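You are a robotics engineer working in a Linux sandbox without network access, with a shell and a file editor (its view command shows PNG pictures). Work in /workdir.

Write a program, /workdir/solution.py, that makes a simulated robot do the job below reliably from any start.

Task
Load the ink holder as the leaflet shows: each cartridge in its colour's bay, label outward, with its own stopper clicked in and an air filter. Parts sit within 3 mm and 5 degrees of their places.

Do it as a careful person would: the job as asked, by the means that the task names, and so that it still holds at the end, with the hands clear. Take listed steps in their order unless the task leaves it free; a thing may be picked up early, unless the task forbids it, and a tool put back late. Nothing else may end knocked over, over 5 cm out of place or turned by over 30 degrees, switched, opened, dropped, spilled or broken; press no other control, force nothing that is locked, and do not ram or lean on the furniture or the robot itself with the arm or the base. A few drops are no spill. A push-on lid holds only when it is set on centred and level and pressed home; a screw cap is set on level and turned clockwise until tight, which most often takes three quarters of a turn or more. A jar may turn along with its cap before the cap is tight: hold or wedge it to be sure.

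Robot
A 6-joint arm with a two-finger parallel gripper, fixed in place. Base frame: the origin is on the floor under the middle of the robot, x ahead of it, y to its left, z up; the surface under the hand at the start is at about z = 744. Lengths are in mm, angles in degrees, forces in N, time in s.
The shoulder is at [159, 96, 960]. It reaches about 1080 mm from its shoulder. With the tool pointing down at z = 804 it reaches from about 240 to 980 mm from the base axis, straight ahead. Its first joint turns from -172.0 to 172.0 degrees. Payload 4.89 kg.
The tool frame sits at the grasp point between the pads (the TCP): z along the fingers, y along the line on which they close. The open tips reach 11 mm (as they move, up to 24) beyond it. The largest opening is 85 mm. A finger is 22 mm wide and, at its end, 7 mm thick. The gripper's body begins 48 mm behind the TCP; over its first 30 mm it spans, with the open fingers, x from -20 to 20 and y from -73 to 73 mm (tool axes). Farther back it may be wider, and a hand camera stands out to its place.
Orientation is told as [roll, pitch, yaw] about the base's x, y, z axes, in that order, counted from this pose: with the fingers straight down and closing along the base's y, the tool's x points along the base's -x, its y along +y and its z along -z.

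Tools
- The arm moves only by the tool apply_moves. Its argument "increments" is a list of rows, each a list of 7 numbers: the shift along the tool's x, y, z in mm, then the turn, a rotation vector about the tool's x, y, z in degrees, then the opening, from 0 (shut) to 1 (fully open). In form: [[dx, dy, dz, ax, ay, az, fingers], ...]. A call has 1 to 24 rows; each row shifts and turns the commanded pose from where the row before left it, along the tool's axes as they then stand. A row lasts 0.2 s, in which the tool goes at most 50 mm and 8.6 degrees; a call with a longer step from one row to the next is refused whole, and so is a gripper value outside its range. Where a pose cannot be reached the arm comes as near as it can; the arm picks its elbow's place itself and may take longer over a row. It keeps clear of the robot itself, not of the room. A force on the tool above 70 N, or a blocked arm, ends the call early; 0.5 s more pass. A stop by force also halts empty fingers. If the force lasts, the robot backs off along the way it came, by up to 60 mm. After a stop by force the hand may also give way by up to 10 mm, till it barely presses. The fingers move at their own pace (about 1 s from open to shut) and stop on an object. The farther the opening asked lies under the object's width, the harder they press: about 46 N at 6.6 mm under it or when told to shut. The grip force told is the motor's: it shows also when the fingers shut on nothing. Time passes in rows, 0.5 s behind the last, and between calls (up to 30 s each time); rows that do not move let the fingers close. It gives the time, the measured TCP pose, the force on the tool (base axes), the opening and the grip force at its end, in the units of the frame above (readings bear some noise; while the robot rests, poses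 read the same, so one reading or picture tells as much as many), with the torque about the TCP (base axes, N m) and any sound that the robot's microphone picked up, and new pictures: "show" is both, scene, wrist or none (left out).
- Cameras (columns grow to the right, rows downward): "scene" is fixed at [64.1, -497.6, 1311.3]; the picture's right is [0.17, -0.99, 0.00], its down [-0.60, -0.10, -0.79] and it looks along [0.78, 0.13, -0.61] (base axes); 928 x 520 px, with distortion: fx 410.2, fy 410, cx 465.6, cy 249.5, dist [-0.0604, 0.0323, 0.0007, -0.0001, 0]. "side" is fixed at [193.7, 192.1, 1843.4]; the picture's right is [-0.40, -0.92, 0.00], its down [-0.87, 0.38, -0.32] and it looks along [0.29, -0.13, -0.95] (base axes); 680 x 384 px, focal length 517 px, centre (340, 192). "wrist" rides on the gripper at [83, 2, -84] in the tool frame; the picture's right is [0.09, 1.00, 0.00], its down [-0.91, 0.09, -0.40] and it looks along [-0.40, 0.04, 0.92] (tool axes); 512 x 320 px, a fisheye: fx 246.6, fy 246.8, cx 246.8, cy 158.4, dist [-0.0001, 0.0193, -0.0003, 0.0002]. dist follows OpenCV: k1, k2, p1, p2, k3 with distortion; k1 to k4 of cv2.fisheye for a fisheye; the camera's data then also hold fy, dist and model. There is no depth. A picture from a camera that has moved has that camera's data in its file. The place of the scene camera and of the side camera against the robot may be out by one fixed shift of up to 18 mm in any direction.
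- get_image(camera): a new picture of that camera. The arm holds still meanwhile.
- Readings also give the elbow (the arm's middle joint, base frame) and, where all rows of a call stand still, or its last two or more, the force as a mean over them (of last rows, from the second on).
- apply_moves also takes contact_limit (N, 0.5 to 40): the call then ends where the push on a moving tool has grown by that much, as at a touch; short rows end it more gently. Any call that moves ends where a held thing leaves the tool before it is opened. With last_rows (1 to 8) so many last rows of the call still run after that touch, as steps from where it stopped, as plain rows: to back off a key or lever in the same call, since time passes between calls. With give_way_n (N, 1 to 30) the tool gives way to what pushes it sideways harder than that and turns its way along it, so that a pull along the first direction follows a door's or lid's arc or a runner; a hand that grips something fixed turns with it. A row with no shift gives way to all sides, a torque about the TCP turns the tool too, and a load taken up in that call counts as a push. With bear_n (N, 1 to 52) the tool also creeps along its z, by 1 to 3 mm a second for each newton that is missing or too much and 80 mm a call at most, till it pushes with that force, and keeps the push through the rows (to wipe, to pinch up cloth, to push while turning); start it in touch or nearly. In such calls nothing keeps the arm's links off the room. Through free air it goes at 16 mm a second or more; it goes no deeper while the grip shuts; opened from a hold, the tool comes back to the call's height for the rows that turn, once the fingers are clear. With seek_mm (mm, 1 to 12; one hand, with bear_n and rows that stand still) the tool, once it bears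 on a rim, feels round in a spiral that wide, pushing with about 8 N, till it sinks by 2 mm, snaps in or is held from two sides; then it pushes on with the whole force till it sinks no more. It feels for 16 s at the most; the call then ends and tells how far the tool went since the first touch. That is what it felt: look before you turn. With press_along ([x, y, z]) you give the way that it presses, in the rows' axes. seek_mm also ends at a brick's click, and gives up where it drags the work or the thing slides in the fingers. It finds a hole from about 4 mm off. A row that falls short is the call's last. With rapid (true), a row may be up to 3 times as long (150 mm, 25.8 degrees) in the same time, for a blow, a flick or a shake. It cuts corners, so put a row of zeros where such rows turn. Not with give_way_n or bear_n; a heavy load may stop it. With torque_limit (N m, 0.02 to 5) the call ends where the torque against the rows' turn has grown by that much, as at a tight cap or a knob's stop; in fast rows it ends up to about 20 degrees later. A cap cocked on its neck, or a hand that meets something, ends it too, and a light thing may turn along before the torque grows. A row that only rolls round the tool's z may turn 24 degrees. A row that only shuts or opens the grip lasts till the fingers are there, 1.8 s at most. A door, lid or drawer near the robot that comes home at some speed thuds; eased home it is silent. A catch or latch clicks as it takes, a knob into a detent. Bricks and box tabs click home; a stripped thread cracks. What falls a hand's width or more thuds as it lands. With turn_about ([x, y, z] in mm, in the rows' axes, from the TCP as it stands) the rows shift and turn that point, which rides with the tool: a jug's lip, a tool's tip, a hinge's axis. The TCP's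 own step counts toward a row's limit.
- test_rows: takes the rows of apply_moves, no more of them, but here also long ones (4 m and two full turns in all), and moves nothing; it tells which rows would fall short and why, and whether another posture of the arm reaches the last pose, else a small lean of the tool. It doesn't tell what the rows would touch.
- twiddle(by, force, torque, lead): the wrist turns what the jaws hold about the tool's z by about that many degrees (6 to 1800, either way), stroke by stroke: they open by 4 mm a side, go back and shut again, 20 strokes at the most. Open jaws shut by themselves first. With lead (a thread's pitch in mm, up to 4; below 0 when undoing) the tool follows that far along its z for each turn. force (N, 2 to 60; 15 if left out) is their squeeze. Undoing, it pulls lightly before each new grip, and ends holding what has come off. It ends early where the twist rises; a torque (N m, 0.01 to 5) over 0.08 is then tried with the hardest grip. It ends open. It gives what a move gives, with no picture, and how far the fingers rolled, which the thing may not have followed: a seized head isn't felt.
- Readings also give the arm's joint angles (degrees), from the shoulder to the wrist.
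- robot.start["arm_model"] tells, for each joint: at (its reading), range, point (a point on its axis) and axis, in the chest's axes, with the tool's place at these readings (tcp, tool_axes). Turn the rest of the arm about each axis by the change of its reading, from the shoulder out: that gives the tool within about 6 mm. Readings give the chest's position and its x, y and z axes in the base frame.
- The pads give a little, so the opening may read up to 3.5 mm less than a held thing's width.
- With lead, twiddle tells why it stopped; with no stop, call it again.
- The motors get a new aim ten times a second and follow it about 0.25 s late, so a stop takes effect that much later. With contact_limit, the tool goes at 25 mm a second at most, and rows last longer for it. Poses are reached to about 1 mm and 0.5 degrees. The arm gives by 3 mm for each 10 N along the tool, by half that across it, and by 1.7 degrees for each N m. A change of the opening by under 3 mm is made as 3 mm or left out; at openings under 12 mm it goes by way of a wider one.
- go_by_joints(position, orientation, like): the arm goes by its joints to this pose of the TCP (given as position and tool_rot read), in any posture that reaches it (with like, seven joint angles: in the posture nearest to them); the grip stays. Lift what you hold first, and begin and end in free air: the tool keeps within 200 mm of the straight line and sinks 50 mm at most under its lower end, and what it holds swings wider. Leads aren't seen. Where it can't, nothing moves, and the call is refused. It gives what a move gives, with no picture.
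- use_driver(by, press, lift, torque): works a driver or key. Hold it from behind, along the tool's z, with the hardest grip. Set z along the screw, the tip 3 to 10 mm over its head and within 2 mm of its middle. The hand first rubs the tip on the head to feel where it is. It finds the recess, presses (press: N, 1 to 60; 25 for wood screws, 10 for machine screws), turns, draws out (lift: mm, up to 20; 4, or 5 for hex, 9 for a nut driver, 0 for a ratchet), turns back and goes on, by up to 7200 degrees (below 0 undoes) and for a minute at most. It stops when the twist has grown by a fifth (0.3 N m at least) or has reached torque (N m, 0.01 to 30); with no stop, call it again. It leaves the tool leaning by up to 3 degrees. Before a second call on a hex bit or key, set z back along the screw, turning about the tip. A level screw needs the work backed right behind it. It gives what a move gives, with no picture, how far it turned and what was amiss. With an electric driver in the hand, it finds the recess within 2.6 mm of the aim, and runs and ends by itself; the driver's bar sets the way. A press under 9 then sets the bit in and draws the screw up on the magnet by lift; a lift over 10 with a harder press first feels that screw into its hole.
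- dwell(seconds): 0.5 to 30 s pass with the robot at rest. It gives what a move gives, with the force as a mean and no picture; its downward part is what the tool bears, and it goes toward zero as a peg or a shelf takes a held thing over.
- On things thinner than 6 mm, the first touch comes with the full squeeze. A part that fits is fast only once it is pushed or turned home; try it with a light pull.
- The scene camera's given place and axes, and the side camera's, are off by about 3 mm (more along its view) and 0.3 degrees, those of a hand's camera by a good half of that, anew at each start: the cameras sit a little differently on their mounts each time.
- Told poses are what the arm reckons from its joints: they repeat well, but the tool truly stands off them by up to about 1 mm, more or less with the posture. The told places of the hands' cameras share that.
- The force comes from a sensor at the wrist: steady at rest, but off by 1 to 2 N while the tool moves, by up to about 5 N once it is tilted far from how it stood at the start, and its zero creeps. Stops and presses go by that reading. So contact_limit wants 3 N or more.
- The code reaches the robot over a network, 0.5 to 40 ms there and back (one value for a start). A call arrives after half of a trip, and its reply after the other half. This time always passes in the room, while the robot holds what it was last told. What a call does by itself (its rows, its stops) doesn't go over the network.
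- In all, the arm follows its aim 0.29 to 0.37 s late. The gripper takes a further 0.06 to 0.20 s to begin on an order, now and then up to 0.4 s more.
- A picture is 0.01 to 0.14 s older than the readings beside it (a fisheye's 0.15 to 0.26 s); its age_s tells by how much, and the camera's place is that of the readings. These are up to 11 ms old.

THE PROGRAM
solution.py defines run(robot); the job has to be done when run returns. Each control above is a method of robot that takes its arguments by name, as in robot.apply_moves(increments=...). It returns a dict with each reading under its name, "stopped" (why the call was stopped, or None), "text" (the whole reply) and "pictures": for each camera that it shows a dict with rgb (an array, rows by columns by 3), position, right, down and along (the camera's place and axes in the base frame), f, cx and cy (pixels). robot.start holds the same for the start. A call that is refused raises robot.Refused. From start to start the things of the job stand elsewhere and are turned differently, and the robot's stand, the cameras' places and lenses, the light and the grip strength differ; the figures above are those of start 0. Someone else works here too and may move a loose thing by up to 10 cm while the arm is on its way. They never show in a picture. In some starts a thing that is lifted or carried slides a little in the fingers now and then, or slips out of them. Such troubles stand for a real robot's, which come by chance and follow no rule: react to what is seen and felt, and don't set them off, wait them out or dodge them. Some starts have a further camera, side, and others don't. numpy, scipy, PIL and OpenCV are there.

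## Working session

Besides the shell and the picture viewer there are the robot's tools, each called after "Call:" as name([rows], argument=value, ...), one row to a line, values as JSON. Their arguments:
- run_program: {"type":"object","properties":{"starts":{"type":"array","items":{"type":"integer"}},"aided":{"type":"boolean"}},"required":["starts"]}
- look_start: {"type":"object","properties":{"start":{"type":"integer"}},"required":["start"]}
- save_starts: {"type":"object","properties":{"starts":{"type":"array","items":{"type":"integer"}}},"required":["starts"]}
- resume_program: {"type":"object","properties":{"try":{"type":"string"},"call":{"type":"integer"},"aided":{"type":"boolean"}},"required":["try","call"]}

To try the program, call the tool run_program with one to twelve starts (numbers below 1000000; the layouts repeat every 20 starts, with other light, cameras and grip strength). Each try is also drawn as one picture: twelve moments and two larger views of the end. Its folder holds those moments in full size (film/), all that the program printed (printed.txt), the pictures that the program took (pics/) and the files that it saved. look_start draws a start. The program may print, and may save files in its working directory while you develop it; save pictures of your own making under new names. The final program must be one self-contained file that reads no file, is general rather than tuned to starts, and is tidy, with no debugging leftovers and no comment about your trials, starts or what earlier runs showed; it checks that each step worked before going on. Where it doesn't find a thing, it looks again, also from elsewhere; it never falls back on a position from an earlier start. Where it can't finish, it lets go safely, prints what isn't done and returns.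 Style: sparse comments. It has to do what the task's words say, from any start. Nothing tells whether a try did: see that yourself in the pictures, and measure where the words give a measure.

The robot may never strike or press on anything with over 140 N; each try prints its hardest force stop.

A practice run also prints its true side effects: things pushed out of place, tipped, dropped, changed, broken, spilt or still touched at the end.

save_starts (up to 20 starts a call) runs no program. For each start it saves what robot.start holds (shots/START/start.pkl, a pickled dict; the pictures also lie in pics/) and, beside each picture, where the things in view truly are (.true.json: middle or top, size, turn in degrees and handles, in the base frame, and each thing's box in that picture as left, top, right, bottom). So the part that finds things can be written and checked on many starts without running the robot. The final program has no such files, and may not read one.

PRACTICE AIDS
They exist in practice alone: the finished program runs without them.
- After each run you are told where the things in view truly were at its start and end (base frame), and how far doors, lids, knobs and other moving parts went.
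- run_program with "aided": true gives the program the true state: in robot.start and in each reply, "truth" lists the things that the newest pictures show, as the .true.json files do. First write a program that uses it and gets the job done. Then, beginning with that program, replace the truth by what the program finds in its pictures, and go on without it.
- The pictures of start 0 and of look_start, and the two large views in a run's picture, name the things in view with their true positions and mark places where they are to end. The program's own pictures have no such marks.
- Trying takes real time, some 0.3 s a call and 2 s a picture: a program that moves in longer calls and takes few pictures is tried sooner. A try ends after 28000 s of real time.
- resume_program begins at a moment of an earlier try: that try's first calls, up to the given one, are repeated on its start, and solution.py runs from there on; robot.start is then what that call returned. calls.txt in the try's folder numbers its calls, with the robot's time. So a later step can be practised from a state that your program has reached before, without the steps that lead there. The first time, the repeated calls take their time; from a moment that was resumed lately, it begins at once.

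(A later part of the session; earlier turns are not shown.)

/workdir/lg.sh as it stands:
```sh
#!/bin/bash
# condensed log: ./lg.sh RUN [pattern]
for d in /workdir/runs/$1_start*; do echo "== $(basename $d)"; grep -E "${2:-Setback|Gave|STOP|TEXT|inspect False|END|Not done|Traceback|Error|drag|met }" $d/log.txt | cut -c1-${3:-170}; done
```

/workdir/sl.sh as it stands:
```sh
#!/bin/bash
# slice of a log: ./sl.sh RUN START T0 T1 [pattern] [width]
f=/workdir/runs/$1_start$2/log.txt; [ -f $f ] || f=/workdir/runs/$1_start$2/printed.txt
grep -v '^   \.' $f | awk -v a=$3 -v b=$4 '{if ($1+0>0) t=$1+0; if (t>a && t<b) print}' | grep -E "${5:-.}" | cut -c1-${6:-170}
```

Call:
run_program(starts=[303,304,305,306,309,314,317,318,319,300,308,240])

```text
start 303: the program ran to its end; ended at 1828 s after 860 calls; force stops 0; side effects: none; picture: runs/024_start303/film.png
truly, at the start (base frame, mm): black ink cartridge middle [515.0, 231.0, 782.0], turned -108.0 degrees; air filter middle [510.0, -9.0, 750.0], turned 179.0 degrees; cyan ink cartridge middle [709.0, 343.0, 782.0], turned 153.0 degrees; air filter middle [759.0, -21.0, 746.0], turned 35.0 degrees; magenta ink cartridge middle [700.0, 202.0, 782.0], turned -73.0 degrees; air filter middle [700.0, -68.0, 750.0], turned -24.0 degrees; yellow ink cartridge middle [422.0, 148.0, 782.0], turned -84.0 degrees; air filter middle [509.0, -114.0, 750.0], turned 96.0 degrees; orange ink cartridge middle [801.0, -18.0, 782.0], turned 24.0 degrees; air filter middle [768.0, -232.0, 750.0], turned 114.0 degrees; grey ink cartridge middle [615.0, 431.0, 782.0], turned 23.0 degrees; air filter middle [764.0, -295.0, 750.0], turned 42.0 degrees; black stopper middle [529.0, -418.0, 742.0], turned -87.0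 degrees; cyan stopper middle [470.0, -141.0, 742.0], turned 93.0 degrees; magenta stopper middle [764.0, -347.0, 742.0], turned 92.0 degrees; yellow stopper middle [696.0, -397.0, 742.0], turned 127.0 degrees
truly, at the end (base frame, mm): black ink cartridge middle [617.0, 91.0, 794.0], turned -87.0 degrees; air filter middle [635.0, 43.0, 844.0], turned 178.0 degrees; cyan ink cartridge middle [620.0, 43.0, 794.0], turned -87.0 degrees; air filter middle [636.0, -3.0, 844.0], turned -131.0 degrees; magenta ink cartridge middle [621.0, -4.0, 794.0], turned -87.0 degrees; air filter middle [631.0, 91.0, 844.0], turned -23.0 degrees; yellow ink cartridge middle [623.0, -51.0, 794.0], turned -87.0 degrees; air filter middle [638.0, -51.0, 844.0], turned 96.0 degrees; orange ink cartridge middle [626.0, -97.0, 794.0], turned -87.0 degrees; air filter middle [641.0, -97.0, 844.0], turned 114.0 degrees; grey ink cartridge middle [627.0, -145.0, 794.0], turned -87.0 degrees; air filter middle [642.0, -144.0, 844.0], turned 42.0 degrees; black stopper middle [602.0, 90.0, 843.0], turned 147.0 degrees; cyan stopper middle [605.0, 42.0, 843.0], turned 147.0 degrees; magenta stopper middle [607.0, -5.0, 843.0], turned 169.0 degrees; yellow stopper middle [608.0, -52.0, 843.0], turned -178.0 degrees
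The holder is loaded.

start 304: the program ran to its end; ended at 1482 s after 725 calls; force stops 0; side effects: none; picture: runs/024_start304/film.png
truly, at the start (base frame, mm): black ink cartridge middle [698.0, 100.0, 792.0], turned -82.0 degrees; air filter middle [619.0, -90.0, 760.0], turned 5.0 degrees; cyan ink cartridge middle [726.0, 195.0, 792.0], turned -102.0 degrees; air filter middle [756.0, -254.0, 760.0], turned -178.0 degrees; magenta ink cartridge middle [639.0, 309.0, 792.0], turned 99.0 degrees; air filter middle [807.0, -471.0, 760.0], turned 11.0 degrees; yellow ink cartridge middle [773.0, 85.0, 792.0], turned 167.0 degrees; air filter middle [584.0, -184.0, 760.0], turned -76.0 degrees; orange ink cartridge middle [867.0, 210.0, 792.0], turned 177.0 degrees; air filter middle [846.0, -295.0, 760.0], turned -35.0 degrees; grey ink cartridge middle [577.0, -11.0, 792.0], turned 64.0 degrees; air filter middle [835.0, -242.0, 760.0], turned 76.0 degrees; black stopper middle [561.0, -476.0, 752.0], turned 56.0 degrees; cyan stopper middle [546.0, -416.0, 752.0], turned 37.0 degrees; magenta stopper middle [571.0, -256.0, 752.0], turned -38.0 degrees; yellow stopper middle [769.0, -143.0, 752.0], turned 14.0 degrees
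truly, at the end (base frame, mm): black ink cartridge middle [702.0, 26.0, 804.0], turned -92.0 degrees; air filter middle [715.0, -23.0, 854.0], turned 5.0 degrees; cyan ink cartridge middle [700.0, -22.0, 804.0], turned -92.0 degrees; air filter middle [717.0, 25.0, 854.0], turned -177.0 degrees; magenta ink cartridge middle [698.0, -69.0, 804.0], turned -92.0 degrees; air filter middle [707.0, -210.0, 854.0], turned 11.0 degrees; yellow ink cartridge middle [696.0, -116.0, 804.0], turned -92.0 degrees; air filter middle [713.0, -70.0, 854.0], turned -77.0 degrees; orange ink cartridge middle [694.0, -162.0, 804.0], turned -92.0 degrees; air filter middle [709.0, -163.0, 854.0], turned -35.0 degrees; grey ink cartridge middle [692.0, -210.0, 804.0], turned -92.0 degrees; air filter middle [711.0, -116.0, 854.0], turned 60.0 degrees; black stopper middle [687.0, 26.0, 854.0], turned 177.0 degrees; cyan stopper middle [685.0, -21.0, 854.0], turned 134.0 degrees; magenta stopper middle [684.0, -68.0, 854.0], turned 178.0 degrees; yellow stopper middle [682.0, -115.0, 854.0], turned 60.0 degrees
The holder is loaded.

start 305: the program ran to its end; ended at 1708 s after 783 calls; force stops 0; side effects: none; picture: runs/024_start305/film.png
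truly, at the start (base frame, mm): black ink cartridge middle [797.0, 172.0, 787.0], turned 127.0 degrees; air filter middle [823.0, -223.0, 755.0], turned 83.0 degrees; cyan ink cartridge middle [510.0, -52.0, 787.0], turned -16.0 degrees; air filter middle [758.0, -147.0, 755.0], turned 110.0 degrees; magenta ink cartridge middle [786.0, 265.0, 787.0], turned -72.0 degrees; air filter middle [714.0, -156.0, 755.0], turned -104.0 degrees; yellow ink cartridge middle [530.0, 171.0, 787.0], turned 105.0 degrees; air filter middle [817.0, -161.0, 755.0], turned -114.0 degrees; orange ink cartridge middle [559.0, 351.0, 787.0], turned 176.0 degrees; air filter middle [517.0, -232.0, 755.0], turned 19.0 degrees; grey ink cartridge middle [816.0, 67.0, 787.0], turned 153.0 degrees; air filter middle [689.0, -426.0, 755.0], turned -82.0 degrees; black stopper middle [648.0, -377.0, 747.0], turned -112.0 degrees; cyan stopper middle [520.0, -350.0, 747.0], turned -56.0 degrees; magenta stopper middle [591.0, -12.0, 747.0], turned -140.0 degrees; yellow stopper middle [719.0, 31.0, 747.0], turned -87.0 degrees
truly, at the end (base frame, mm): black ink cartridge middle [661.0, 133.0, 799.0], turned -88.0 degrees; air filter middle [681.0, -8.0, 849.0], turned 83.0 degrees; cyan ink cartridge middle [663.0, 87.0, 799.0], turned -88.0 degrees; air filter middle [678.0, 87.0, 849.0], turned 110.0 degrees; magenta ink cartridge middle [665.0, 39.0, 799.0], turned -88.0 degrees; air filter middle [675.0, 134.0, 849.0], turned -74.0 degrees; yellow ink cartridge middle [666.0, -8.0, 799.0], turned -88.0 degrees; air filter middle [679.0, 40.0, 849.0], turned -114.0 degrees; orange ink cartridge middle [668.0, -55.0, 799.0], turned -88.0 degrees; air filter middle [684.0, -100.0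, 849.0], turned 5.0 degrees; grey ink cartridge middle [669.0, -101.0, 799.0], turned -88.0 degrees; air filter middle [683.0, -54.0, 849.0], turned -82.0 degrees; black stopper middle [647.0, 133.0, 849.0], turned 146.0 degrees; cyan stopper middle [649.0, 86.0, 849.0], turned -177.0 degrees; magenta stopper middle [650.0, 39.0, 849.0], turned 145.0 degrees; yellow stopper middle [652.0, -8.0, 849.0], turned -82.0 degrees
The holder is loaded.

start 306: the program ran to its end; ended at 1519 s after 750 calls; force stops 0; side effects: none; picture: runs/024_start306/film.png
truly, at the start (base frame, mm): black ink cartridge middle [433.0, 446.0, 787.0], turned 77.0 degrees; air filter middle [770.0, -93.0, 755.0], turned 5.0 degrees; cyan ink cartridge middle [679.0, 403.0, 787.0], turned 124.0 degrees; air filter middle [710.0, 71.0, 749.0], turned -98.0 degrees; magenta ink cartridge middle [735.0, 352.0, 787.0], turned -152.0 degrees; air filter middle [705.0, -28.0, 755.0], turned -21.0 degrees; yellow ink cartridge middle [748.0, 242.0, 787.0], turned -11.0 degrees; air filter middle [490.0, -10.0, 755.0], turned -94.0 degrees; orange ink cartridge middle [503.0, 237.0, 787.0], turned -131.0 degrees; air filter middle [798.0, -196.0, 755.0], turned -32.0 degrees; grey ink cartridge middle [584.0, 589.0, 787.0], turned -24.0 degrees; air filter middle [495.0, 80.0, 755.0], turned 52.0 degrees; black stopper middle [511.0, 153.0, 747.0], turned -74.0 degrees; cyan stopper middle [715.0, -232.0, 747.0], turned -41.0 degrees; magenta stopper middle [725.0, -270.0, 747.0], turned -87.0 degrees; yellow stopper middle [559.0, 120.0, 747.0], turned -87.0 degrees
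truly, at the end (base frame, mm): black ink cartridge middle [607.0, 240.0, 799.0], turned -83.0 degrees; air filter middle [641.0, 54.0, 849.0], turned 5.0 degrees; cyan ink cartridge middle [611.0, 192.0, 799.0], turned -83.0 degrees; air filter middle [626.0, 194.0, 850.0], turned -91.0 degrees; magenta ink cartridge middle [617.0, 146.0, 799.0], turned -84.0 degrees; air filter middle [621.0, 241.0, 849.0], turned -36.0 degrees; yellow ink cartridge middle [622.0, 99.0, 799.0], turned -84.0 degrees; air filter middle [637.0, 101.0, 850.0], turned -94.0 degrees; orange ink cartridge middle [627.0, 52.0, 799.0], turned -84.0 degrees; air filter middle [647.0, 7.0, 849.0], turned -32.0 degrees; grey ink cartridge middle [632.0, 5.0, 799.0], turned -83.0 degrees; air filter middle [631.0, 147.0, 849.0], turned 52.0 degrees; black stopper middle [592.0, 238.0, 849.0], turned -48.0 degrees; cyan stopper middle [597.0, 190.0, 849.0], turned -174.0 degrees; magenta stopper middle [602.0, 144.0, 849.0], turned 151.0 degrees; yellow stopper middle [608.0, 97.0, 849.0], turned 139.0 degrees
The holder is loaded.

start 309: the program ran to its end; ended at 1705 s after 825 calls; force stops 0; side effects: none; picture: runs/024_start309/film.png
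truly, at the start (base frame, mm): black ink cartridge middle [716.0, 265.0, 779.0], turned -66.0 degrees; air filter middle [820.0, -33.0, 741.0], turned 1.0 degrees; cyan ink cartridge middle [733.0, 357.0, 779.0], turned -92.0 degrees; air filter middle [917.0, -226.0, 747.0], turned 97.0 degrees; magenta ink cartridge middle [843.0, 335.0, 779.0], turned 71.0 degrees; air filter middle [913.0, -315.0, 747.0], turned 172.0 degrees; yellow ink cartridge middle [643.0, 257.0, 779.0], turned 13.0 degrees; air filter middle [808.0, 7.0, 743.0], turned -41.0 degrees; orange ink cartridge middle [829.0, 208.0, 779.0], turned 74.0 degrees; air filter middle [819.0, -400.0, 747.0], turned 15.0 degrees; grey ink cartridge middle [602.0, -23.0, 779.0], turned 44.0 degrees; air filter middle [910.0, -175.0, 747.0], turned 120.0 degrees; black stopper middle [654.0, -377.0, 739.0], turned -18.0 degrees; cyan stopper middle [856.0, -171.0, 739.0], turned 122.0 degrees; magenta stopper middle [870.0, -127.0, 741.0], turned -28.0 degrees; yellow stopper middle [909.0, 1.0, 739.0], turned 74.0 degrees
truly, at the end (base frame, mm): black ink cartridge middle [738.0, 132.0, 791.0], turned -85.0 degrees; air filter middle [756.0, 86.0, 841.0], turned 32.0 degrees; cyan ink cartridge middle [742.0, 85.0, 791.0], turned -85.0 degrees; air filter middle [764.0, -8.0, 841.0], turned 97.0 degrees; magenta ink cartridge middle [746.0, 38.0, 791.0], turned -85.0 degrees; air filter middle [768.0, -55.0, 841.0], turned 172.0 degrees; yellow ink cartridge middle [750.0, -9.0, 791.0], turned -85.0 degrees; air filter middle [752.0, 134.0, 841.0], turned 49.0 degrees; orange ink cartridge middle [754.0, -56.0, 791.0], turned -85.0 degrees; air filter middle [773.0, -101.0, 841.0], turned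 15.0 degrees; grey ink cartridge middle [758.0, -103.0, 791.0], turned -85.0 degrees; air filter middle [761.0, 39.0, 841.0], turned 120.0 degrees; black stopper middle [723.0, 131.0, 841.0], turned -174.0 degrees; cyan stopper middle [727.0, 84.0, 841.0], turned -175.0 degrees; magenta stopper middle [732.0, 37.0, 841.0], turned 5.0 degrees; yellow stopper middle [736.0, -10.0, 841.0], turned -149.0 degrees
The holder is loaded.

start 314: the program ran to its end; ended at 1473 s after 706 calls; force stops 0; side effects: none; picture: runs/024_start314/film.png
truly, at the start (base frame, mm): black ink cartridge middle [670.0, 110.0, 782.0], turned 77.0 degrees; air filter middle [878.0, -386.0, 750.0], turned 133.0 degrees; cyan ink cartridge middle [736.0, 307.0, 782.0], turned -46.0 degrees; air filter middle [669.0, -210.0, 750.0], turned 165.0 degrees; magenta ink cartridge middle [549.0, -116.0, 782.0], turned 12.0 degrees; air filter middle [689.0, -504.0, 750.0], turned -46.0 degrees; yellow ink cartridge middle [720.0, 217.0, 782.0], turned -57.0 degrees; air filter middle [609.0, -236.0, 750.0], turned 103.0 degrees; orange ink cartridge middle [843.0, 90.0, 782.0], turned 173.0 degrees; air filter middle [690.0, -147.0, 750.0], turned -17.0 degrees; grey ink cartridge middle [774.0, 113.0, 782.0], turned -79.0 degrees; air filter middle [827.0, -263.0, 750.0], turned -90.0 degrees; black stopper middle [583.0, -367.0, 742.0], turned 157.0 degrees; cyan stopper middle [705.0, -270.0, 742.0], turned 31.0 degrees; magenta stopper middle [635.0, -531.0, 742.0], turned -99.0 degrees; yellow stopper middle [901.0, -257.0, 742.0], turned 21.0 degrees
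truly, at the end (base frame, mm): black ink cartridge middle [762.0, 9.0, 794.0], turned -92.0 degrees; air filter middle [770.0, -179.0, 844.0], turned 134.0 degrees; cyan ink cartridge middle [760.0, -37.0, 794.0], turned -92.0 degrees; air filter middle [774.0, -86.0, 844.0], turned 165.0 degrees; magenta ink cartridge middle [759.0, -85.0, 794.0], turned -92.0 degrees; air filter middle [768.0, -226.0, 844.0], turned -46.0 degrees; yellow ink cartridge middle [757.0, -131.0, 794.0], turned -92.0 degrees; air filter middle [771.0, -132.0, 844.0], turned 103.0 degrees; orange ink cartridge middle [755.0, -179.0, 794.0], turned -92.0 degrees; air filter middle [775.0, -37.0, 844.0], turned -17.0 degrees; grey ink cartridge middle [754.0, -226.0, 794.0], turned -92.0 degrees; air filter middle [777.0, 9.0, 844.0], turned -105.0 degrees; black stopper middle [748.0, 10.0, 844.0], turned 143.0 degrees; cyan stopper middle [746.0, -37.0, 844.0], turned 158.0 degrees; magenta stopper middle [745.0, -84.0, 844.0], turned -147.0 degrees; yellow stopper middle [742.0, -131.0, 844.0], turned 167.0 degrees
The holder is loaded.

start 317: the program ran to its end; ended at 1570 s after 759 calls; force stops 0; side effects: none; picture: runs/024_start317/film.png
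truly, at the start (base frame, mm): black ink cartridge middle [628.0, 390.0, 782.0], turned -143.0 degrees; air filter middle [388.0, -204.0, 750.0], turned -164.0 degrees; cyan ink cartridge middle [689.0, 187.0, 782.0], turned -116.0 degrees; air filter middle [656.0, 110.0, 750.0], turned -140.0 degrees; magenta ink cartridge middle [361.0, 273.0, 782.0], turned 176.0 degrees; air filter middle [568.0, -366.0, 750.0], turned 22.0 degrees; yellow ink cartridge middle [425.0, 208.0, 782.0], turned 5.0 degrees; air filter middle [389.0, -306.0, 750.0], turned -32.0 degrees; orange ink cartridge middle [568.0, 275.0, 782.0], turned -19.0 degrees; air filter middle [695.0, -277.0, 750.0], turned 23.0 degrees; grey ink cartridge middle [590.0, 544.0, 782.0], turned -101.0 degrees; air filter middle [522.0, -375.0, 750.0], turned -92.0 degrees; black stopper middle [730.0, 5.0, 742.0], turned 100.0 degrees; cyan stopper middle [720.0, -162.0, 742.0], turned 120.0 degrees; magenta stopper middle [410.0, -123.0, 742.0], turned 25.0 degrees; yellow stopper middle [431.0, 22.0, 742.0], turned 161.0 degrees
truly, at the end (base frame, mm): black ink cartridge middle [581.0, 174.0, 794.0], turned -92.0 degrees; air filter middle [593.0, 125.0, 844.0], turned -164.0 degrees; cyan ink cartridge middle [578.0, 126.0, 794.0], turned -92.0 degrees; air filter middle [595.0, 173.0, 844.0], turned 55.0 degrees; magenta ink cartridge middle [577.0, 79.0, 794.0], turned -92.0 degrees; air filter middle [588.0, -16.0, 844.0], turned 22.0 degrees; yellow ink cartridge middle [575.0, 33.0, 794.0], turned -92.0 degrees; air filter middle [589.0, 32.0, 844.0], turned -31.0 degrees; orange ink cartridge middle [573.0, -15.0, 794.0], turned -93.0 degrees; air filter middle [591.0, 78.0, 844.0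], turned 23.0 degrees; grey ink cartridge middle [572.0, -62.0, 794.0], turned -92.0 degrees; air filter middle [586.0, -63.0, 844.0], turned -92.0 degrees; black stopper middle [566.0, 174.0, 844.0], turned 134.0 degrees; cyan stopper middle [564.0, 127.0, 844.0], turned 128.0 degrees; magenta stopper middle [562.0, 80.0, 844.0], turned -101.0 degrees; yellow stopper middle [560.0, 33.0, 844.0], turned 143.0 degrees
The holder is loaded.

start 318: the program ran to its end; ended at 1564 s after 770 calls; force stops 0; side effects: none; picture: runs/024_start318/film.png
truly, at the start (base frame, mm): black ink cartridge middle [643.0, 243.0, 797.0], turned -139.0 degrees; air filter middle [826.0, -52.0, 759.0], turned -168.0 degrees; cyan ink cartridge middle [826.0, 132.0, 797.0], turned -172.0 degrees; air filter middle [807.0, -265.0, 765.0], turned -134.0 degrees; magenta ink cartridge middle [566.0, 73.0, 797.0], turned -90.0 degrees; air filter middle [570.0, -270.0, 765.0], turned -162.0 degrees; yellow ink cartridge middle [664.0, 77.0, 797.0], turned -91.0 degrees; air filter middle [575.0, -22.0, 765.0], turned 17.0 degrees; orange ink cartridge middle [773.0, 253.0, 797.0], turned -156.0 degrees; air filter middle [878.0, -267.0, 765.0], turned 103.0 degrees; grey ink cartridge middle [631.0, 396.0, 797.0], turned -59.0 degrees; air filter middle [626.0, -261.0, 765.0], turned 149.0 degrees; black stopper middle [614.0, -505.0, 757.0], turned 146.0 degrees; cyan stopper middle [563.0, -385.0, 757.0], turned -56.0 degrees; magenta stopper middle [639.0, -44.0, 757.0], turned -77.0 degrees; yellow stopper middle [612.0, -197.0, 757.0], turned 14.0 degrees
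truly, at the end (base frame, mm): black ink cartridge middle [722.0, 34.0, 809.0], turned -89.0 degrees; air filter middle [737.0, -14.0, 859.0], turned -98.0 degrees; cyan ink cartridge middle [722.0, -14.0, 809.0], turned -89.0 degrees; air filter middle [736.0, 34.0, 859.0], turned -164.0 degrees; magenta ink cartridge middle [723.0, -61.0, 809.0], turned -89.0 degrees; air filter middle [739.0, -155.0, 859.0], turned -162.0 degrees; yellow ink cartridge middle [724.0, -108.0, 809.0], turned -89.0 degrees; air filter middle [737.0, -61.0, 859.0], turned 17.0 degrees; orange ink cartridge middle [724.0, -154.0, 809.0], turned -89.0 degrees; air filter middle [739.0, -201.0, 859.0], turned 101.0 degrees; grey ink cartridge middle [724.0, -201.0, 809.0], turned -89.0 degrees; air filter middle [738.0, -108.0, 859.0], turned 148.0 degrees; black stopper middle [707.0, 33.0, 859.0], turned 148.0 degrees; cyan stopper middle [708.0, -14.0, 859.0], turned -180.0 degrees; magenta stopper middle [708.0, -61.0, 859.0], turned -158.0 degrees; yellow stopper middle [709.0, -108.0, 859.0], turned 177.0 degrees
The holder is loaded.

start 319: the program ran to its end; ended at 2021 s after 930 calls; force stops 0; side effects: none; picture: runs/024_start319/film.png
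truly, at the start (base frame, mm): black ink cartridge middle [809.0, 455.0, 789.0], turned -175.0 degrees; air filter middle [692.0, -444.0, 757.0], turned 136.0 degrees; cyan ink cartridge middle [676.0, 383.0, 789.0], turned 101.0 degrees; air filter middle [739.0, -167.0, 757.0], turned -113.0 degrees; magenta ink cartridge middle [812.0, 251.0, 789.0], turned 92.0 degrees; air filter middle [539.0, -52.0, 757.0], turned 80.0 degrees; yellow ink cartridge middle [518.0, 186.0, 789.0], turned 80.0 degrees; air filter middle [436.0, -52.0, 757.0], turned -152.0 degrees; orange ink cartridge middle [657.0, 251.0, 789.0], turned -83.0 degrees; air filter middle [541.0, -97.0, 757.0], turned 20.0 degrees; grey ink cartridge middle [538.0, 305.0, 789.0], turned -180.0 degrees; air filter middle [436.0, -167.0, 757.0], turned -90.0 degrees; black stopper middle [613.0, -164.0, 749.0], turned 3.0 degrees; cyan stopper middle [761.0, -218.0, 749.0], turned 73.0 degrees; magenta stopper middle [587.0, -26.0, 749.0], turned -140.0 degrees; yellow stopper middle [741.0, 48.0, 749.0], turned 66.0 degrees
truly, at the end (base frame, mm): black ink cartridge middle [670.0, 132.0, 801.0], turned -95.0 degrees; air filter middle [668.0, -57.0, 851.0], turned 134.0 degrees; cyan ink cartridge middle [666.0, 85.0, 801.0], turned -96.0 degrees; air filter middle [684.0, 130.0, 851.0], turned -113.0 degrees; magenta ink cartridge middle [662.0, 38.0, 801.0], turned -95.0 degrees; air filter middle [680.0, 84.0, 851.0], turned 130.0 degrees; yellow ink cartridge middle [657.0, -9.0, 801.0], turned -95.0 degrees; air filter middle [677.0, 36.0, 851.0], turned -152.0 degrees; orange ink cartridge middle [653.0, -56.0, 801.0], turned -95.0 degrees; air filter middle [664.0, -104.0, 851.0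], turned 164.0 degrees; grey ink cartridge middle [649.0, -103.0, 801.0], turned -95.0 degrees; air filter middle [672.0, -10.0, 851.0], turned -90.0 degrees; black stopper middle [656.0, 133.0, 851.0], turned 112.0 degrees; cyan stopper middle [651.0, 87.0, 851.0], turned 156.0 degrees; magenta stopper middle [648.0, 39.0, 851.0], turned 0.0 degrees; yellow stopper middle [643.0, -8.0, 851.0], turned 168.0 degrees
The holder is loaded.

start 300: the program ran to its end; ended at 5082 s after 2295 calls; force stops 1, the hardest at 115 N; side effects: none; picture: runs/024_start300/film.png
truly, at the start (base frame, mm): black ink cartridge middle [398.0, -54.0, 792.0], turned -179.0 degrees; air filter middle [590.0, -17.0, 772.0], turned -105.0 degrees; cyan ink cartridge middle [553.0, 124.0, 792.0], turned 72.0 degrees; air filter middle [367.0, -329.0, 760.0], turned -72.0 degrees; magenta ink cartridge middle [605.0, 357.0, 792.0], turned 160.0 degrees; air filter middle [345.0, -273.0, 760.0], turned -126.0 degrees; yellow ink cartridge middle [704.0, 160.0, 792.0], turned -150.0 degrees; air filter middle [643.0, -577.0, 760.0], turned 111.0 degrees; orange ink cartridge middle [502.0, 260.0, 792.0], turned -115.0 degrees; air filter middle [432.0, -208.0, 760.0], turned -125.0 degrees; grey ink cartridge middle [568.0, 283.0, 792.0], turned -11.0 degrees; air filter middle [722.0, -156.0, 754.0], turned 80.0 degrees; black stopper middle [456.0, -105.0, 752.0], turned 102.0 degrees; cyan stopper middle [418.0, -383.0, 752.0], turned -139.0 degrees; magenta stopper middle [686.0, -232.0, 752.0], turned 10.0 degrees; yellow stopper middle [487.0, -23.0, 752.0], turned -61.0 degrees
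truly, at the end (base frame, mm): black ink cartridge middle [575.0, 26.0, 804.0], turned -94.0 degrees; air filter middle [587.0, -22.0, 854.0], turned 42.0 degrees; cyan ink cartridge middle [573.0, -21.0, 804.0], turned -94.0 degrees; air filter middle [581.0, -117.0, 854.0], turned -71.0 degrees; magenta ink cartridge middle [570.0, -69.0, 804.0], turned -94.0 degrees; air filter middle [585.0, -70.0, 854.0], turned -126.0 degrees; yellow ink cartridge middle [567.0, -116.0, 804.0], turned -94.0 degrees; air filter middle [578.0, -163.0, 854.0], turned 112.0 degrees; orange ink cartridge middle [564.0, -162.0, 804.0], turned -93.0 degrees; air filter middle [590.0, 25.0, 854.0], turned -125.0 degrees; grey ink cartridge middle [560.0, -209.0, 804.0], turned -93.0 degrees; air filter middle [575.0, -210.0, 854.0], turned 165.0 degrees; black stopper middle [561.0, 27.0, 853.0], turned 161.0 degrees; cyan stopper middle [558.0, -20.0, 853.0], turned 138.0 degrees; magenta stopper middle [555.0, -68.0, 853.0], turned -157.0 degrees; yellow stopper middle [407.0, -149.0, 752.0], turned 160.0 degrees
Not done: stopper for yellow, orange, grey.

start 308: the program ran to its end; ended at 1462 s after 689 calls; force stops 0; side effects: none; picture: runs/024_start308/film.png
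truly, at the start (base frame, mm): black ink cartridge middle [498.0, 73.0, 787.0], turned 76.0 degrees; air filter middle [515.0, -122.0, 755.0], turned 132.0 degrees; cyan ink cartridge middle [795.0, -17.0, 787.0], turned -136.0 degrees; air filter middle [540.0, -485.0, 755.0], turned -10.0 degrees; magenta ink cartridge middle [690.0, 257.0, 787.0], turned -71.0 degrees; air filter middle [830.0, -598.0, 755.0], turned 41.0 degrees; yellow ink cartridge middle [450.0, -82.0, 787.0], turned 3.0 degrees; air filter middle [838.0, -457.0, 755.0], turned -54.0 degrees; orange ink cartridge middle [640.0, 135.0, 787.0], turned -113.0 degrees; air filter middle [489.0, -317.0, 755.0], turned 110.0 degrees; grey ink cartridge middle [525.0, -1.0, 787.0], turned -146.0 degrees; air filter middle [634.0, -365.0, 755.0], turned -40.0 degrees; black stopper middle [612.0, -249.0, 747.0], turned 165.0 degrees; cyan stopper middle [825.0, -343.0, 747.0], turned -12.0 degrees; magenta stopper middle [822.0, -500.0, 747.0], turned -149.0 degrees; yellow stopper middle [707.0, -343.0, 747.0], turned -108.0 degrees
truly, at the end (base frame, mm): black ink cartridge middle [660.0, -54.0, 799.0], turned -86.0 degrees; air filter middle [678.0, -101.0, 849.0], turned 132.0 degrees; cyan ink cartridge middle [664.0, -102.0, 799.0], turned -86.0 degrees; air filter middle [688.0, -241.0, 850.0], turned -10.0 degrees; magenta ink cartridge middle [667.0, -149.0, 799.0], turned -86.0 degrees; air filter middle [691.0, -288.0, 850.0], turned 55.0 degrees; yellow ink cartridge middle [670.0, -195.0, 799.0], turned -86.0 degrees; air filter middle [684.0, -194.0, 850.0], turned -53.0 degrees; orange ink cartridge middle [673.0, -241.0, 799.0], turned -86.0 degrees; air filter middle [682.0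, -148.0, 850.0], turned 110.0 degrees; grey ink cartridge middle [676.0, -289.0, 799.0], turned -86.0 degrees; air filter middle [675.0, -53.0, 850.0], turned 34.0 degrees; black stopper middle [646.0, -55.0, 849.0], turned 176.0 degrees; cyan stopper middle [649.0, -103.0, 849.0], turned -176.0 degrees; magenta stopper middle [652.0, -150.0, 849.0], turned -178.0 degrees; yellow stopper middle [655.0, -196.0, 849.0], turned -168.0 degrees
The holder is loaded.

start 240: the program ran to its end; ended at 6294 s after 2623 calls; force stops 0; side effects: ink grey stopper on the floor; picture: runs/024_start240/film.png
truly, at the start (base frame, mm): black ink cartridge middle [398.0, -54.0, 792.0], turned -179.0 degrees; air filter middle [590.0, -17.0, 772.0], turned -105.0 degrees; cyan ink cartridge middle [553.0, 124.0, 792.0], turned 72.0 degrees; air filter middle [367.0, -329.0, 760.0], turned -72.0 degrees; magenta ink cartridge middle [605.0, 357.0, 792.0], turned 160.0 degrees; air filter middle [345.0, -273.0, 760.0], turned -126.0 degrees; yellow ink cartridge middle [704.0, 160.0, 792.0], turned -150.0 degrees; air filter middle [643.0, -577.0, 760.0], turned 111.0 degrees; orange ink cartridge middle [502.0, 260.0, 792.0], turned -115.0 degrees; air filter middle [432.0, -208.0, 760.0], turned -125.0 degrees; grey ink cartridge middle [568.0, 283.0, 792.0], turned -11.0 degrees; air filter middle [721.0, -154.0, 754.0], turned 82.0 degrees; black stopper middle [456.0, -105.0, 752.0], turned 102.0 degrees; cyan stopper middle [418.0, -383.0, 752.0], turned -139.0 degrees; magenta stopper middle [686.0, -232.0, 752.0], turned 10.0 degrees; yellow stopper middle [487.0, -23.0, 752.0], turned -61.0 degrees
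truly, at the end (base frame, mm): black ink cartridge middle [576.0, 25.0, 804.0], turned -94.0 degrees; air filter middle [584.0, -69.0, 854.0], turned 78.0 degrees; cyan ink cartridge middle [573.0, -21.0, 804.0], turned -94.0 degrees; air filter middle [579.0, -164.0, 854.0], turned -71.0 degrees; magenta ink cartridge middle [570.0, -68.0, 804.0], turned -93.0 degrees; air filter middle [581.0, -117.0, 854.0], turned -125.0 degrees; yellow ink cartridge middle [567.0, -116.0, 804.0], turned -94.0 degrees; air filter middle [575.0, -210.0, 854.0], turned -49.0 degrees; orange ink cartridge middle [564.0, -163.0, 804.0], turned -94.0 degrees; air filter middle [590.0, 25.0, 854.0], turned -124.0 degrees; grey ink cartridge middle [560.0, -209.0, 804.0], turned -93.0 degrees; air filter middle [587.0, -22.0, 854.0], turned 113.0 degrees; black stopper middle [561.0, 26.0, 853.0], turned 151.0 degrees; cyan stopper middle [558.0, -21.0, 853.0], turned 74.0 degrees; magenta stopper middle [555.0, -68.0, 853.0], turned -170.0 degrees; yellow stopper middle [532.0, 80.0, 752.0], turned 121.0 degrees
Not done: stopper for yellow, orange, grey.
```

```bash
cd /workdir; ./lg.sh 024 "Setback|Gave|STOP|inspect False|END|Not done|drag" 110 | grep -v "sank and bears" | awk '/^==/{n=0} {if (n++<14) print}' | head -110
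```

```text
== 024_start240
 166 Setback: the fingers met something.
 319 STOP stopped in row 3: the held thing left the tool [-105.2  -17.2   24.3] [0.0, -0.1, -79.3]
 324 STOP stopped in row 15: the held thing left the tool [-105.5   35.6   91.8] [0.0, -0.2, -65.4]
 324 Setback: it slipped out of the fingers.
 586 Setback: it has slid in the fingers.
 807 STOP stopped in row 5: the held thing left the tool [ 14.5 449.8 188.1] [-0.1, 0.1, 69.5]
 807 Setback: it slipped out of the fingers.
1094 STOP stopped in row 12: the held thing left the tool [119.1 140.9 132.2] [0.0, -0.1, -44.4]
1094 Setback: it slipped out of the fingers.
1850 STOP stopped in row 10: the held thing left the tool [ 111.4 -447.9   83.1] [0.1, -0.1, -3.5]
1850 Setback: it slipped out of the fingers.
2241 STOP stopped in row 8: the held thing left the tool [-108.3 -119.6   73.3] [-14.4, 24.4, 93.3]
2241 Setback: it slipped out of the fingers.
== 024_start300
 145 Setback: there is no room to grip a filter.
 179 Setback: the fingers met something.
 217 Setback: the fingers did not close on it as planned.
1036 inspect False filter None [23.  75.3 30. ] tilt 0 head 0 
1188 Setback: the filter did not go home.
1208 inspect False filter None [ 21.   23.2 112. ] tilt 0 head 0 
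1792 Setback: the fingers met something.
2042 Setback: the stopper did not go home.
2062 inspect False stopper yellow [ -8.5 -23.4 113. ] tilt 0 head 0 [-3.  2. 22.]
2136 Setback: it did not find the opening.
2231 Setback: it did not find the opening.
2325 Setback: the stopper did not go home.
2405 Setback: the stopper did not go home.
== 024_start303
 291 STOP stopped in row 3: the held thing left the tool [130.6   7.2  29.2] [-0.7, -17.8, -27.6]
 572 STOP stopped in row 5: the held thing left the tool [185.3   1.  170.8] [0.1, 15.1, -66.0]
 572 Setback: it slipped out of the fingers.
1585 STOP stopped in row 14: the held thing left the tool [-150.9  310.6   71.6] [14.8, -18.7, -15.6]
1585 Setback: it slipped out of the fingers.
1828 END calls 860 pics 150 real 1686 cpu 155
== 024_start304
 165 STOP stopped in row 3: the held thing left the tool [-126.7 -329.    24.6] [0.0, 0.1, 36.4]
1482 END calls 725 pics 100 real 1426 cpu 56
== 024_start305
 291 Setback: the fingers did not close on it as planned.
1003 inspect False filter None [-151. -243.   18.] tilt 0 head 0 
1708 END calls 783 pics 130 real 1586 cpu 109
== 024_start306
 172 Setback: the fingers did not close on it as planned.
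 415 STOP stopped in row 5: the held thing left the tool [143.1 100.6 132.8] [-0.3, -0.2, 77.1]
 415 Setback: the arm stopped: stopped in row 5: the held thing left the tool; the commanded pose is now the m
1519 END calls 750 pics 123 real 1425 cpu 88
== 024_start308
1462 END calls 689 pics 99 real 1369 cpu 57
== 024_start309
 360 Setback: the fingers did not close on it as planned.
1705 END calls 825 pics 111 real 1572 cpu 75
== 024_start314
1473 END calls 706 pics 100 real 1380 cpu 56
== 024_start317
1348 STOP stopped in row 9: the held thing left the tool [-130.8 -112.9   73. ] [19.9, -11.4, -43.2]
1348 Setback: it slipped out of the fingers.
1570 END calls 759 pics 124 real 1493 cpu 113
== 024_start318
 917 STOP stopped in row 9: the held thing left the tool [ 125.9 -154.5   84.3] [0.2, -20.0, 0.7]
 917 Setback: it slipped out of the fingers.
1564 END calls 770 pics 124 real 1515 cpu 104
== 024_start319
 171 STOP stopped in row 8: the held thing left the tool [-77.  -42.3  83.3] [0.1, -8.7, -10.7]
 171 Setback: it slipped out of the fingers.
 707 STOP stopped in row 21: the held thing left the tool [   2.7 -120.6  147. ] [-0.2, 0.3, -6.0]
 707 Setback: it slipped out of the fingers.
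2021 END calls 930 pics 161 real 1855 cpu 166
```

```bash
cd /workdir && grep -n "DONE stopper" runs/024_start300/log.txt runs/024_start240/log.txt; grep -a STOP runs/024_start300/log.txt | cut -c1-200
```

```text
runs/024_start300/log.txt:201:1682 DONE stopper black
runs/024_start300/log.txt:213:1760 DONE stopper cyan
runs/024_start300/log.txt:232:1922 DONE stopper magenta
runs/024_start240/log.txt:235:2206 DONE stopper black
runs/024_start240/log.txt:254:2370 DONE stopper magenta
runs/024_start240/log.txt:332:3069 DONE stopper cyan
 661 STOP stopped in row 2: it sank and bears again, or is held from two sides [  6.4 117.3 101.8] [-0.2, 0.4, -3.5]
1321 STOP stopped in row 2: it sank and bears again, or is held from two sides [ 20.6 -23.3 132.9] [-0.1, -0.1, -3.5]
3672 STOP stopped in row 7: the held thing left the tool [-161.2 -173.6   70.6] [1.2, -19.3, -9.1]
4517 STOP stopped in row 10: the force on the tool passed its limit at 115 N (the readings are from after the stop) [-40.6  97.4  96.1] [1.1, -23.4, 9.1]
```

```bash
cd /workdir && ./sl.sh 024 300 1560 2420 . 190 | head -70; ./sl.sh 024 300 4440 4560 . 200
```

```text
1568 take filter None sq True lean -72 hold 4.4 [-2.   0.  18.8] -> [-2.3  0.2 18.9] left -0.9 open 33.0 w 18.9 26.8
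1579   grip 0.37 [-0. -0. -0.] [0. 0. 0.] 18.9 true None
1583   feel 3 left 2.2 of 8.0 [-0.1 -0.   2.2] [-0.4 -2.3  0.9] 18.9
1585   plug left 2.2 [-0.4 -2.4  0.4] 180.0
1610   press touch -0.3 end -0.7 [-6.4  2.  38. ] []
1611 DONE filter grey
1624 inspect True stopper black [-153.7  152.1    7.5] tilt 90 head -180 [-6. -0. -0.]
1640 take stopper black sq True lean -72 hold 3.1 [-3.   0.  21.3] -> [-3.1 -0.5 21.4] left -0.6 open 29.0 w 14.7 26.6
1650   grip 0.44 [ 0.  0. -0.] [-0.  0.  0.] 14.7 true None
1654   feel 3 left 0.1 of 5.6 [0.2 0.2 0.1] [-0.7 -1.6 -0.3] 14.7
1656   plug left -0.0 [-0.6 -2.  -0.5] 145.0
1681   press touch 1.1 end -0.8 [-10.   -1.3  52.4] ['heard: snap']
1682 DONE stopper black
1695 inspect True stopper cyan [-127.9 -302.2    7.5] tilt 90 head -136 [ -2. -13.  -4.]
1711 take stopper cyan sq True lean -72 hold 3.1 [-3.  -0.  21.3] -> [-3.5  0.6 21.5] left -0.8 open 29.0 w 14.7 27.4
1727   grip 0.49 [0. 0. 0.] [ 0. -0.  0.] 14.7 true None
1732   feel 3 left 0.3 of 5.9 [0.3 0.4 0.3] [-0.9 -2.9  2.3] 14.7
1733   plug left 0.3 [-1.2 -2.5  1.4] 145.0
1758   press touch 1.1 end -0.7 [-11.8   1.   53.8] ['heard: snap']
1760 DONE stopper cyan
1774 inspect True stopper magenta [ 136.1 -131.2    7.5] tilt 90 head 15 [ -3.  15. -10.]
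1792 met 3.95 [ 127.5 -134.3   28.6] (array([-0.1,  0.1,  0. ]), 22.33878292313845) [-1.  -2.   2.4] stopped in row 4: the force on the tool changed by as much as was asked; the commanded po
1792 Setback: the fingers met something.
1806 inspect True stopper magenta [ 135.9 -131.3    7.5] tilt 90 head 15 [ -3.  15. -10.]
1828 take stopper magenta sq False lean 117 hold 4.0 [ 5.   0.  19.3] -> [ 6.3  0.  21.9] left 2.9 open 30.5 w 14.7 26.8
1848 put down [-149.2 -199.4   29.9] left 1.0 14.7
1866 inspect True stopper magenta [-153.9 -199.9    7.5] tilt 90 head -177 [-2. 13. -9.]
1881 take stopper magenta sq True lean -72 hold 3.1 [-3.   0.  21.3] -> [-3.1 -0.1 21.3] left -0.8 open 29.0 w 14.7 26.3
1892   grip 0.50 [ 0. -0. -0.] [-0. -0. -0.] 14.7 true None
1897   feel 3 left 0.2 of 5.5 [0.5 0.1 0.2] [-0.9 -2.3  1.7] 14.7
1898   plug left 0.2 [-0.8 -2.2  1.4] -145.0
1921   press touch 1.2 end -0.5 [-8.2  0.9 41.5] ['heard: snap']
1922 DONE stopper magenta
1935 inspect True stopper yellow [-63.  119.7   7.5] tilt 90 head -85 [-4.  2. 22.]
1955 take stopper yellow sq False lean -72 hold 4.0 [-2.5 -3.9 21. ] -> [-2.7 -3.4 21.1] left -1.1 open 34.5 w 20.0 27.0
1964 put down [-149.9  159.2   27.5] left -0.9 20.0
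1980 inspect True stopper yellow [-152.8  150.8    7.5] tilt 90 head -177 [-3.  2. 22.]
1996 take stopper yellow sq True lean -72 hold 3.1 [-3.   0.  21.3] -> [-2.8  0.3 21.3] left -0.9 open 29.0 w 14.7 26.5
2001   grip 0.58 [ 0.   0.  -2.3] [-0.  0. -0.] 14.7 true None
2022   feel 3 left -29.4 of 4.5 [-81.3  97.2 -29.4] [-0.5 -2.3  0.3] 14.7
2026   plug left -3.8 [-0.4 -2.6 -0.2] 180.0
2041   press touch -2.1 end -7.2 [-0.6 -1.6  1.8] []
2042 Setback: the stopper did not go home.
2062 inspect False stopper yellow [ -8.5 -23.4 113. ] tilt 0 head 0 [-3.  2. 22.]
2073 inspect True stopper orange [  20.2 -387.3    7.5] tilt 90 head 91 [-4.  8. 11.]
2088 take stopper orange sq True lean -72 hold 3.1 [-3.   0.  21.3] -> [-2.7  0.3 21.3] left -0.6 open 29.0 w 14.7 26.7
2102   grip 0.48 [-0.  0. -0.] [0. 0. 0.] 14.7 true None
2106   feel 3 left 12.0 of 5.2 [ 0.3 -0.1 12. ] [-0.6 -2.4  0.1] 14.7
2119   seek [ 0.3 -0.1 12. ] [-0.5 -2.6  0.2]
2121   feel 6 left 12.0 of 5.2 [ 0.3 -0.1 12. ] [-0.6 -2.9  0.3] 14.7
2134   seek [ 0.3 -0.1 12. ] [-0.4 -2.6  0.3]
2136   feel None left 12.0 of 5.2 [ 0.3 -0.1 12. ] [-0.4 -2.2  0.3] 14.7
2136 Setback: it did not find the opening.
2154 put down [-162.7 -350.    27.7] left -1.0 14.7
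2167 inspect True stopper orange [-153.1 -348.1    7.5] tilt 90 head -180 [-4.  8. 12.]
2182 take stopper orange sq True lean -72 hold 3.1 [-3.   0.  21.3] -> [-3.5  0.2 21.4] left -0.8 open 29.0 w 14.7 26.2
2196   grip 0.45 [ 0.  0. -0.] [-0. -0.  0.] 14.7 true None
2201   feel 3 left 12.0 of 5.9 [ 0.8 -0.3 12. ] [-0.6 -2.6  0.4] 14.7
2213   seek [ 0.8 -0.3 12. ] [-0.6 -2.5  0.5]
2216   feel 6 left 12.0 of 5.9 [ 0.8 -0.3 12. ] [-0.4 -2.7  0.3] 14.7
2228   seek [ 0.8 -0.3 12. ] [-0.5 -2.5  0.4]
2231   feel None left 12.0 of 5.9 [ 0.8 -0.3 12. ] [-0.3 -2.6  0.1] 14.7
2231 Setback: it did not find the opening.
2245 put down [-163.4 -350.    27.7] left 0.0 14.7
2259 inspect True stopper orange [-152.7 -351.6    7.5] tilt 90 head 178 [-3.  8. 10.]
2273 take stopper orange sq True lean -72 hold 3.1 [-3.   0.  21.3] -> [-2.9  0.  21.3] left -0.9 open 29.0 w 14.7 26.9
2282   grip 0.42 [ 0.  -0.  -1.9] [-0.  0.  0.] 14.7 true None
2304   feel 3 left -0.1 of 4.8 [-18.6 -14.   -0.1] [-1.7 -2.3  0.6] 14.7
2306   plug left -2.6 [-0.8 -2.2  0.4] 180.0
2324   press touch -1.7 end -7.5 [-0.3 -1.4  1.7] []
4445   feel 3 left 13.8 of 5.5 [ 0.4 -0.2 13.8] [-0.3 -3.7 -0.2] 14.7
4457   seek [ 0.2  0.1 12.7] [ 0.4 -3.2 -0.8]
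4461   feel 6 left 12.7 of 5.5 [ 0.2  0.1 12.7] [ 0.5 -3.3 -0.9] 14.7
4474   seek [ 0.2  0.1 12.7] [ 0.3 -3.1 -0.9]
4477   feel None left 12.7 of 5.5 [ 0.2  0.1 12.7] [ 0.3 -3.2 -0.7] 14.7
4477 Setback: it did not find the opening.
4493 put down [-163.  -100.    27.7] left 112.2 14.7
4512 inspect False stopper yellow [-44.3 -29.3  12.2] tilt 35 head -86 [-4.  2. 24.]
4517 STOP stopped in row 10: the force on the tool passed its limit at 115 N (the readings are from after the stop) [-40.6  97.4  96.1] [1.1, -23.4, 9.1]
4517 Setback: the arm stopped: stopped in row 10: the force on the tool passed its limit at 115 N (the readings are from after the stop); the commanded pose is now the measured one.
4539 inspect False stopper grey [  2.3 159.8   6. ] tilt 180 head -180 [-6.  0.  1.]
```

```bash
cd /workdir && ./sl.sh 024 240 2130 3400 . 170 | grep -v "grip 0\|fits" | head -75
```

```text
2137 put down [-149.7  -49.8   25.3] left -1.3 19.9
2152 inspect True stopper black [-153.1  -50.6    7.5] tilt 90 head 176 [-6. -0. -1.]
2167 take stopper black sq True lean -72 hold 3.1 [-3.  -0.  21.3] -> [-3.1  0.1 21.4] left -1.2 open 29.0 w 14.8 63.5
2182   feel 3 left -0.0 of 5.6 [ 0.2 -0.1 -0. ] [-1.4  0.7 -2.1] 14.8
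2184   plug left -0.4 [-1.1  0.4 -1.1] 145.0
2205   press touch 0.8 end -0.8 [-4.1  0.1 25. ] ['heard: snap']
2206 DONE stopper black
2219 inspect True stopper cyan [-128.3 -302.2    7.5] tilt 90 head -136 [ -2. -12.  -4.]
2233 take stopper cyan sq True lean -72 hold 3.1 [-3.  -0.  21.3] -> [-2.9  0.  21.3] left -1.2 open 29.0 w 14.8 63.9
2241 STOP stopped in row 8: the held thing left the tool [-108.3 -119.6   73.3] [-14.4, 24.4, 93.3]
2241 Setback: it slipped out of the fingers.
2258 inspect True stopper magenta [ 136.  -131.3    7.5] tilt 90 head 14 [-3. 13. -8.]
2276 take stopper magenta sq True lean 108 hold 3.9 [ 1.  0. 20.] -> [ 1.6  0.2 22. ] left 2.0 open 29.0 w 14.8 38.4
2295 put down [-148.3 -175.    28.9] left 1.2 14.8
2314 inspect True stopper magenta [-152.4 -175.2    7.5] tilt 90 head 176 [-3. 13. -7.]
2330 take stopper magenta sq True lean -72 hold 3.1 [-3.   0.  21.3] -> [-2.9 -0.2 21.3] left -1.3 open 29.0 w 14.8 63.6
2346   feel 3 left -0.4 of 5.3 [-0.2 -0.7 -0.4] [-1.2 -1.4  1.1] 14.8
2347   plug left -0.5 [-0.6 -1.7  1.1] -145.0
2369   press touch 1.0 end -0.8 [-5.3  0.3 25.8] ['heard: snap']
2370 DONE stopper magenta
2382 inspect True stopper yellow [-153.3  272.4    7.5] tilt 90 head -176 [-4.  2. 24.]
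2397 take stopper yellow sq True lean -72 hold 3.1 [-3.  -0.  21.3] -> [-3.2 -0.3 21.3] left -1.0 open 29.0 w 14.8 63.8
2422   feel 3 left -52.1 of 4.9 [-126.6  224.5  -52.1] [-0.4 -0.9 -0.3] 14.8
2430   plug left -3.9 [-0.4 -1.3 -0.7] 180.0
2445   press touch -2.4 end -8.9 [-0.1 -1.1  0.5] []
2447 Setback: the stopper did not go home.
2466 inspect False stopper yellow [ -8.4 -23.3 113. ] tilt 0 head 0 [-4.  2. 24.]
2478 inspect True stopper orange [  20.  -387.6    7.5] tilt 90 head 91 [-3.  7. 10.]
2492 take stopper orange sq True lean -72 hold 3.1 [-3.  -0.  21.3] -> [-3.2  0.2 21.4] left -1.0 open 29.0 w 14.8 63.3
2512   feel 3 left 12.2 of 5.6 [-0.3 -0.6 12.2] [-1.5 -0.6 -1.1] 14.8
2525   seek [-0.3 -0.6 12.2] [-1.4 -0.7 -1.2]
2528   feel 6 left 12.2 of 5.6 [-0.3 -0.6 12.2] [-1.4 -0.9 -1.3] 14.8
2541   seek [-0.3 -0.6 12.2] [-1.5 -0.7 -1.2]
2545   feel None left 12.2 of 5.6 [-0.3 -0.7 12.2] [-1.6 -0.5 -1.2] 14.8
2545 Setback: it did not find the opening.
2562 put down [-163.1 -350.    27.7] left -1.0 14.8
2576 inspect True stopper orange [-153.1 -348.2    7.5] tilt 90 head 179 [-4.  7. 14.]
2591 take stopper orange sq True lean -72 hold 3.1 [-3.   0.  21.3] -> [-2.6 -0.1 21.2] left -1.3 open 29.0 w 14.8 64.0
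2610   feel 3 left 11.3 of 5.0 [ 0.2 -0.3 11.3] [-1.2 -0.7 -0.8] 14.8
2623   seek [ 0.2 -0.3 11.3] [-1.3 -0.7 -0.8]
2625   feel 6 left 11.3 of 5.0 [ 0.2 -0.3 11.3] [-1.3 -0.8 -0.9] 14.8
2638   seek [ 0.2 -0.3 11.3] [-1.3 -0.7 -0.8]
2641   feel None left 11.3 of 5.0 [ 0.2 -0.3 11.3] [-1.4 -0.8 -0.8] 14.8
2641 Setback: it did not find the opening.
2658 put down [-162.5 -350.    27.7] left -0.5 14.8
2672 inspect True stopper orange [-152.8 -350.3    7.5] tilt 90 head 179 [-3.  7. 12.]
2686 take stopper orange sq True lean -72 hold 3.1 [-3.   0.  21.3] -> [-3.7  0.2 21.5] left -1.3 open 29.0 w 14.8 64.3
2705   feel 3 left 11.5 of 6.1 [ 0.2  0.2 11.5] [-1.2 -0.8 -1. ] 14.8
2718   seek [ 0.2  0.2 11.5] [-1.1 -0.9 -0.9]
2720   feel 6 left 11.5 of 6.1 [ 0.2  0.2 11.5] [-0.9 -1.  -0.7] 14.8
2733   seek [ 0.2  0.2 11.5] [-1.1 -0.9 -0.8]
2736   feel None left 11.5 of 6.1 [ 0.2  0.2 11.5] [-1.1 -0.9 -0.8] 14.8
2736 Setback: it did not find the opening.
2751 put down [-163.6 -350.    27.7] left -1.1 14.8
2767 inspect True stopper grey [-160.3  203.6    7.5] tilt 90 head 176 [-3. -0. -1.]
2782 take stopper grey sq True lean -72 hold 3.1 [-3.   0.  21.3] -> [-3.6 -0.3 21.6] left -1.2 open 29.0 w 14.8 64.0
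2811   feel 3 left -53.0 of 6.1 [-129.4  283.3  -53. ] [-0.6 -0.4  0.1] 14.8
2820   plug left -2.1 [-0.4 -1.1 -0.5] 180.0
2821 TEXT heard: thud, thud
2823 TEXT heard: thud
2834   press touch -1.6 end -7.8 [-0.1 -0.9  0.9] ['heard: thud, thud', 'heard: thud']
2836 Setback: the stopper did not go home.
2855 inspect False stopper grey [  -9.1 -117.2  113. ] tilt 0 head 0 [-3. -0. -1.]
2866 inspect True stopper orange [-153.3 -350.4    7.5] tilt 90 head -179 [-4.  7. 13.]
2881 take stopper orange sq True lean -72 hold 3.1 [-3.   0.  21.3] -> [-3.1  0.3 21.4] left -1.0 open 29.0 w 14.8 63.2
2886 STOP stopped in row 24: the held thing left the tool [-146.5 -230.7   72.9] [35.4, -18.3, -82.9]
2886 Setback: it slipped out of the fingers.
2969 search [('s', 'cyan', -95, -149, 9, 90), ('s', 'yellow', 203, 244, 9, 148), ('s', 'orange', -144, -168, 8, 90), ('s', 'grey', 1, 159, 9, 143)]
3011 inspect True stopper cyan [ -94.6 -148.     7.5] tilt 90 head -136 [ -2. -12.  -4.]
3026 take stopper cyan sq True lean -72 hold 3.1 [-3.   0.  21.3] -> [-2.7  0.3 21.2] left -1.2 open 29.0 w 14.8 63.8
3045   feel 3 left 0.3 of 5.1 [-0.2  0.5  0.3] [-1.4  0.  -1.8] 14.8
3046   plug left -0.1 [-1.3  0.1 -1.5] 145.0
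3067   press touch 0.7 end -0.8 [-5.1 -1.7 26.6] ['heard: snap']
3069 DONE stopper cyan
3083 inspect True stopper yellow [203.9 245.4   8.6] tilt 102 head 98 [-4.  1. 18.]
```

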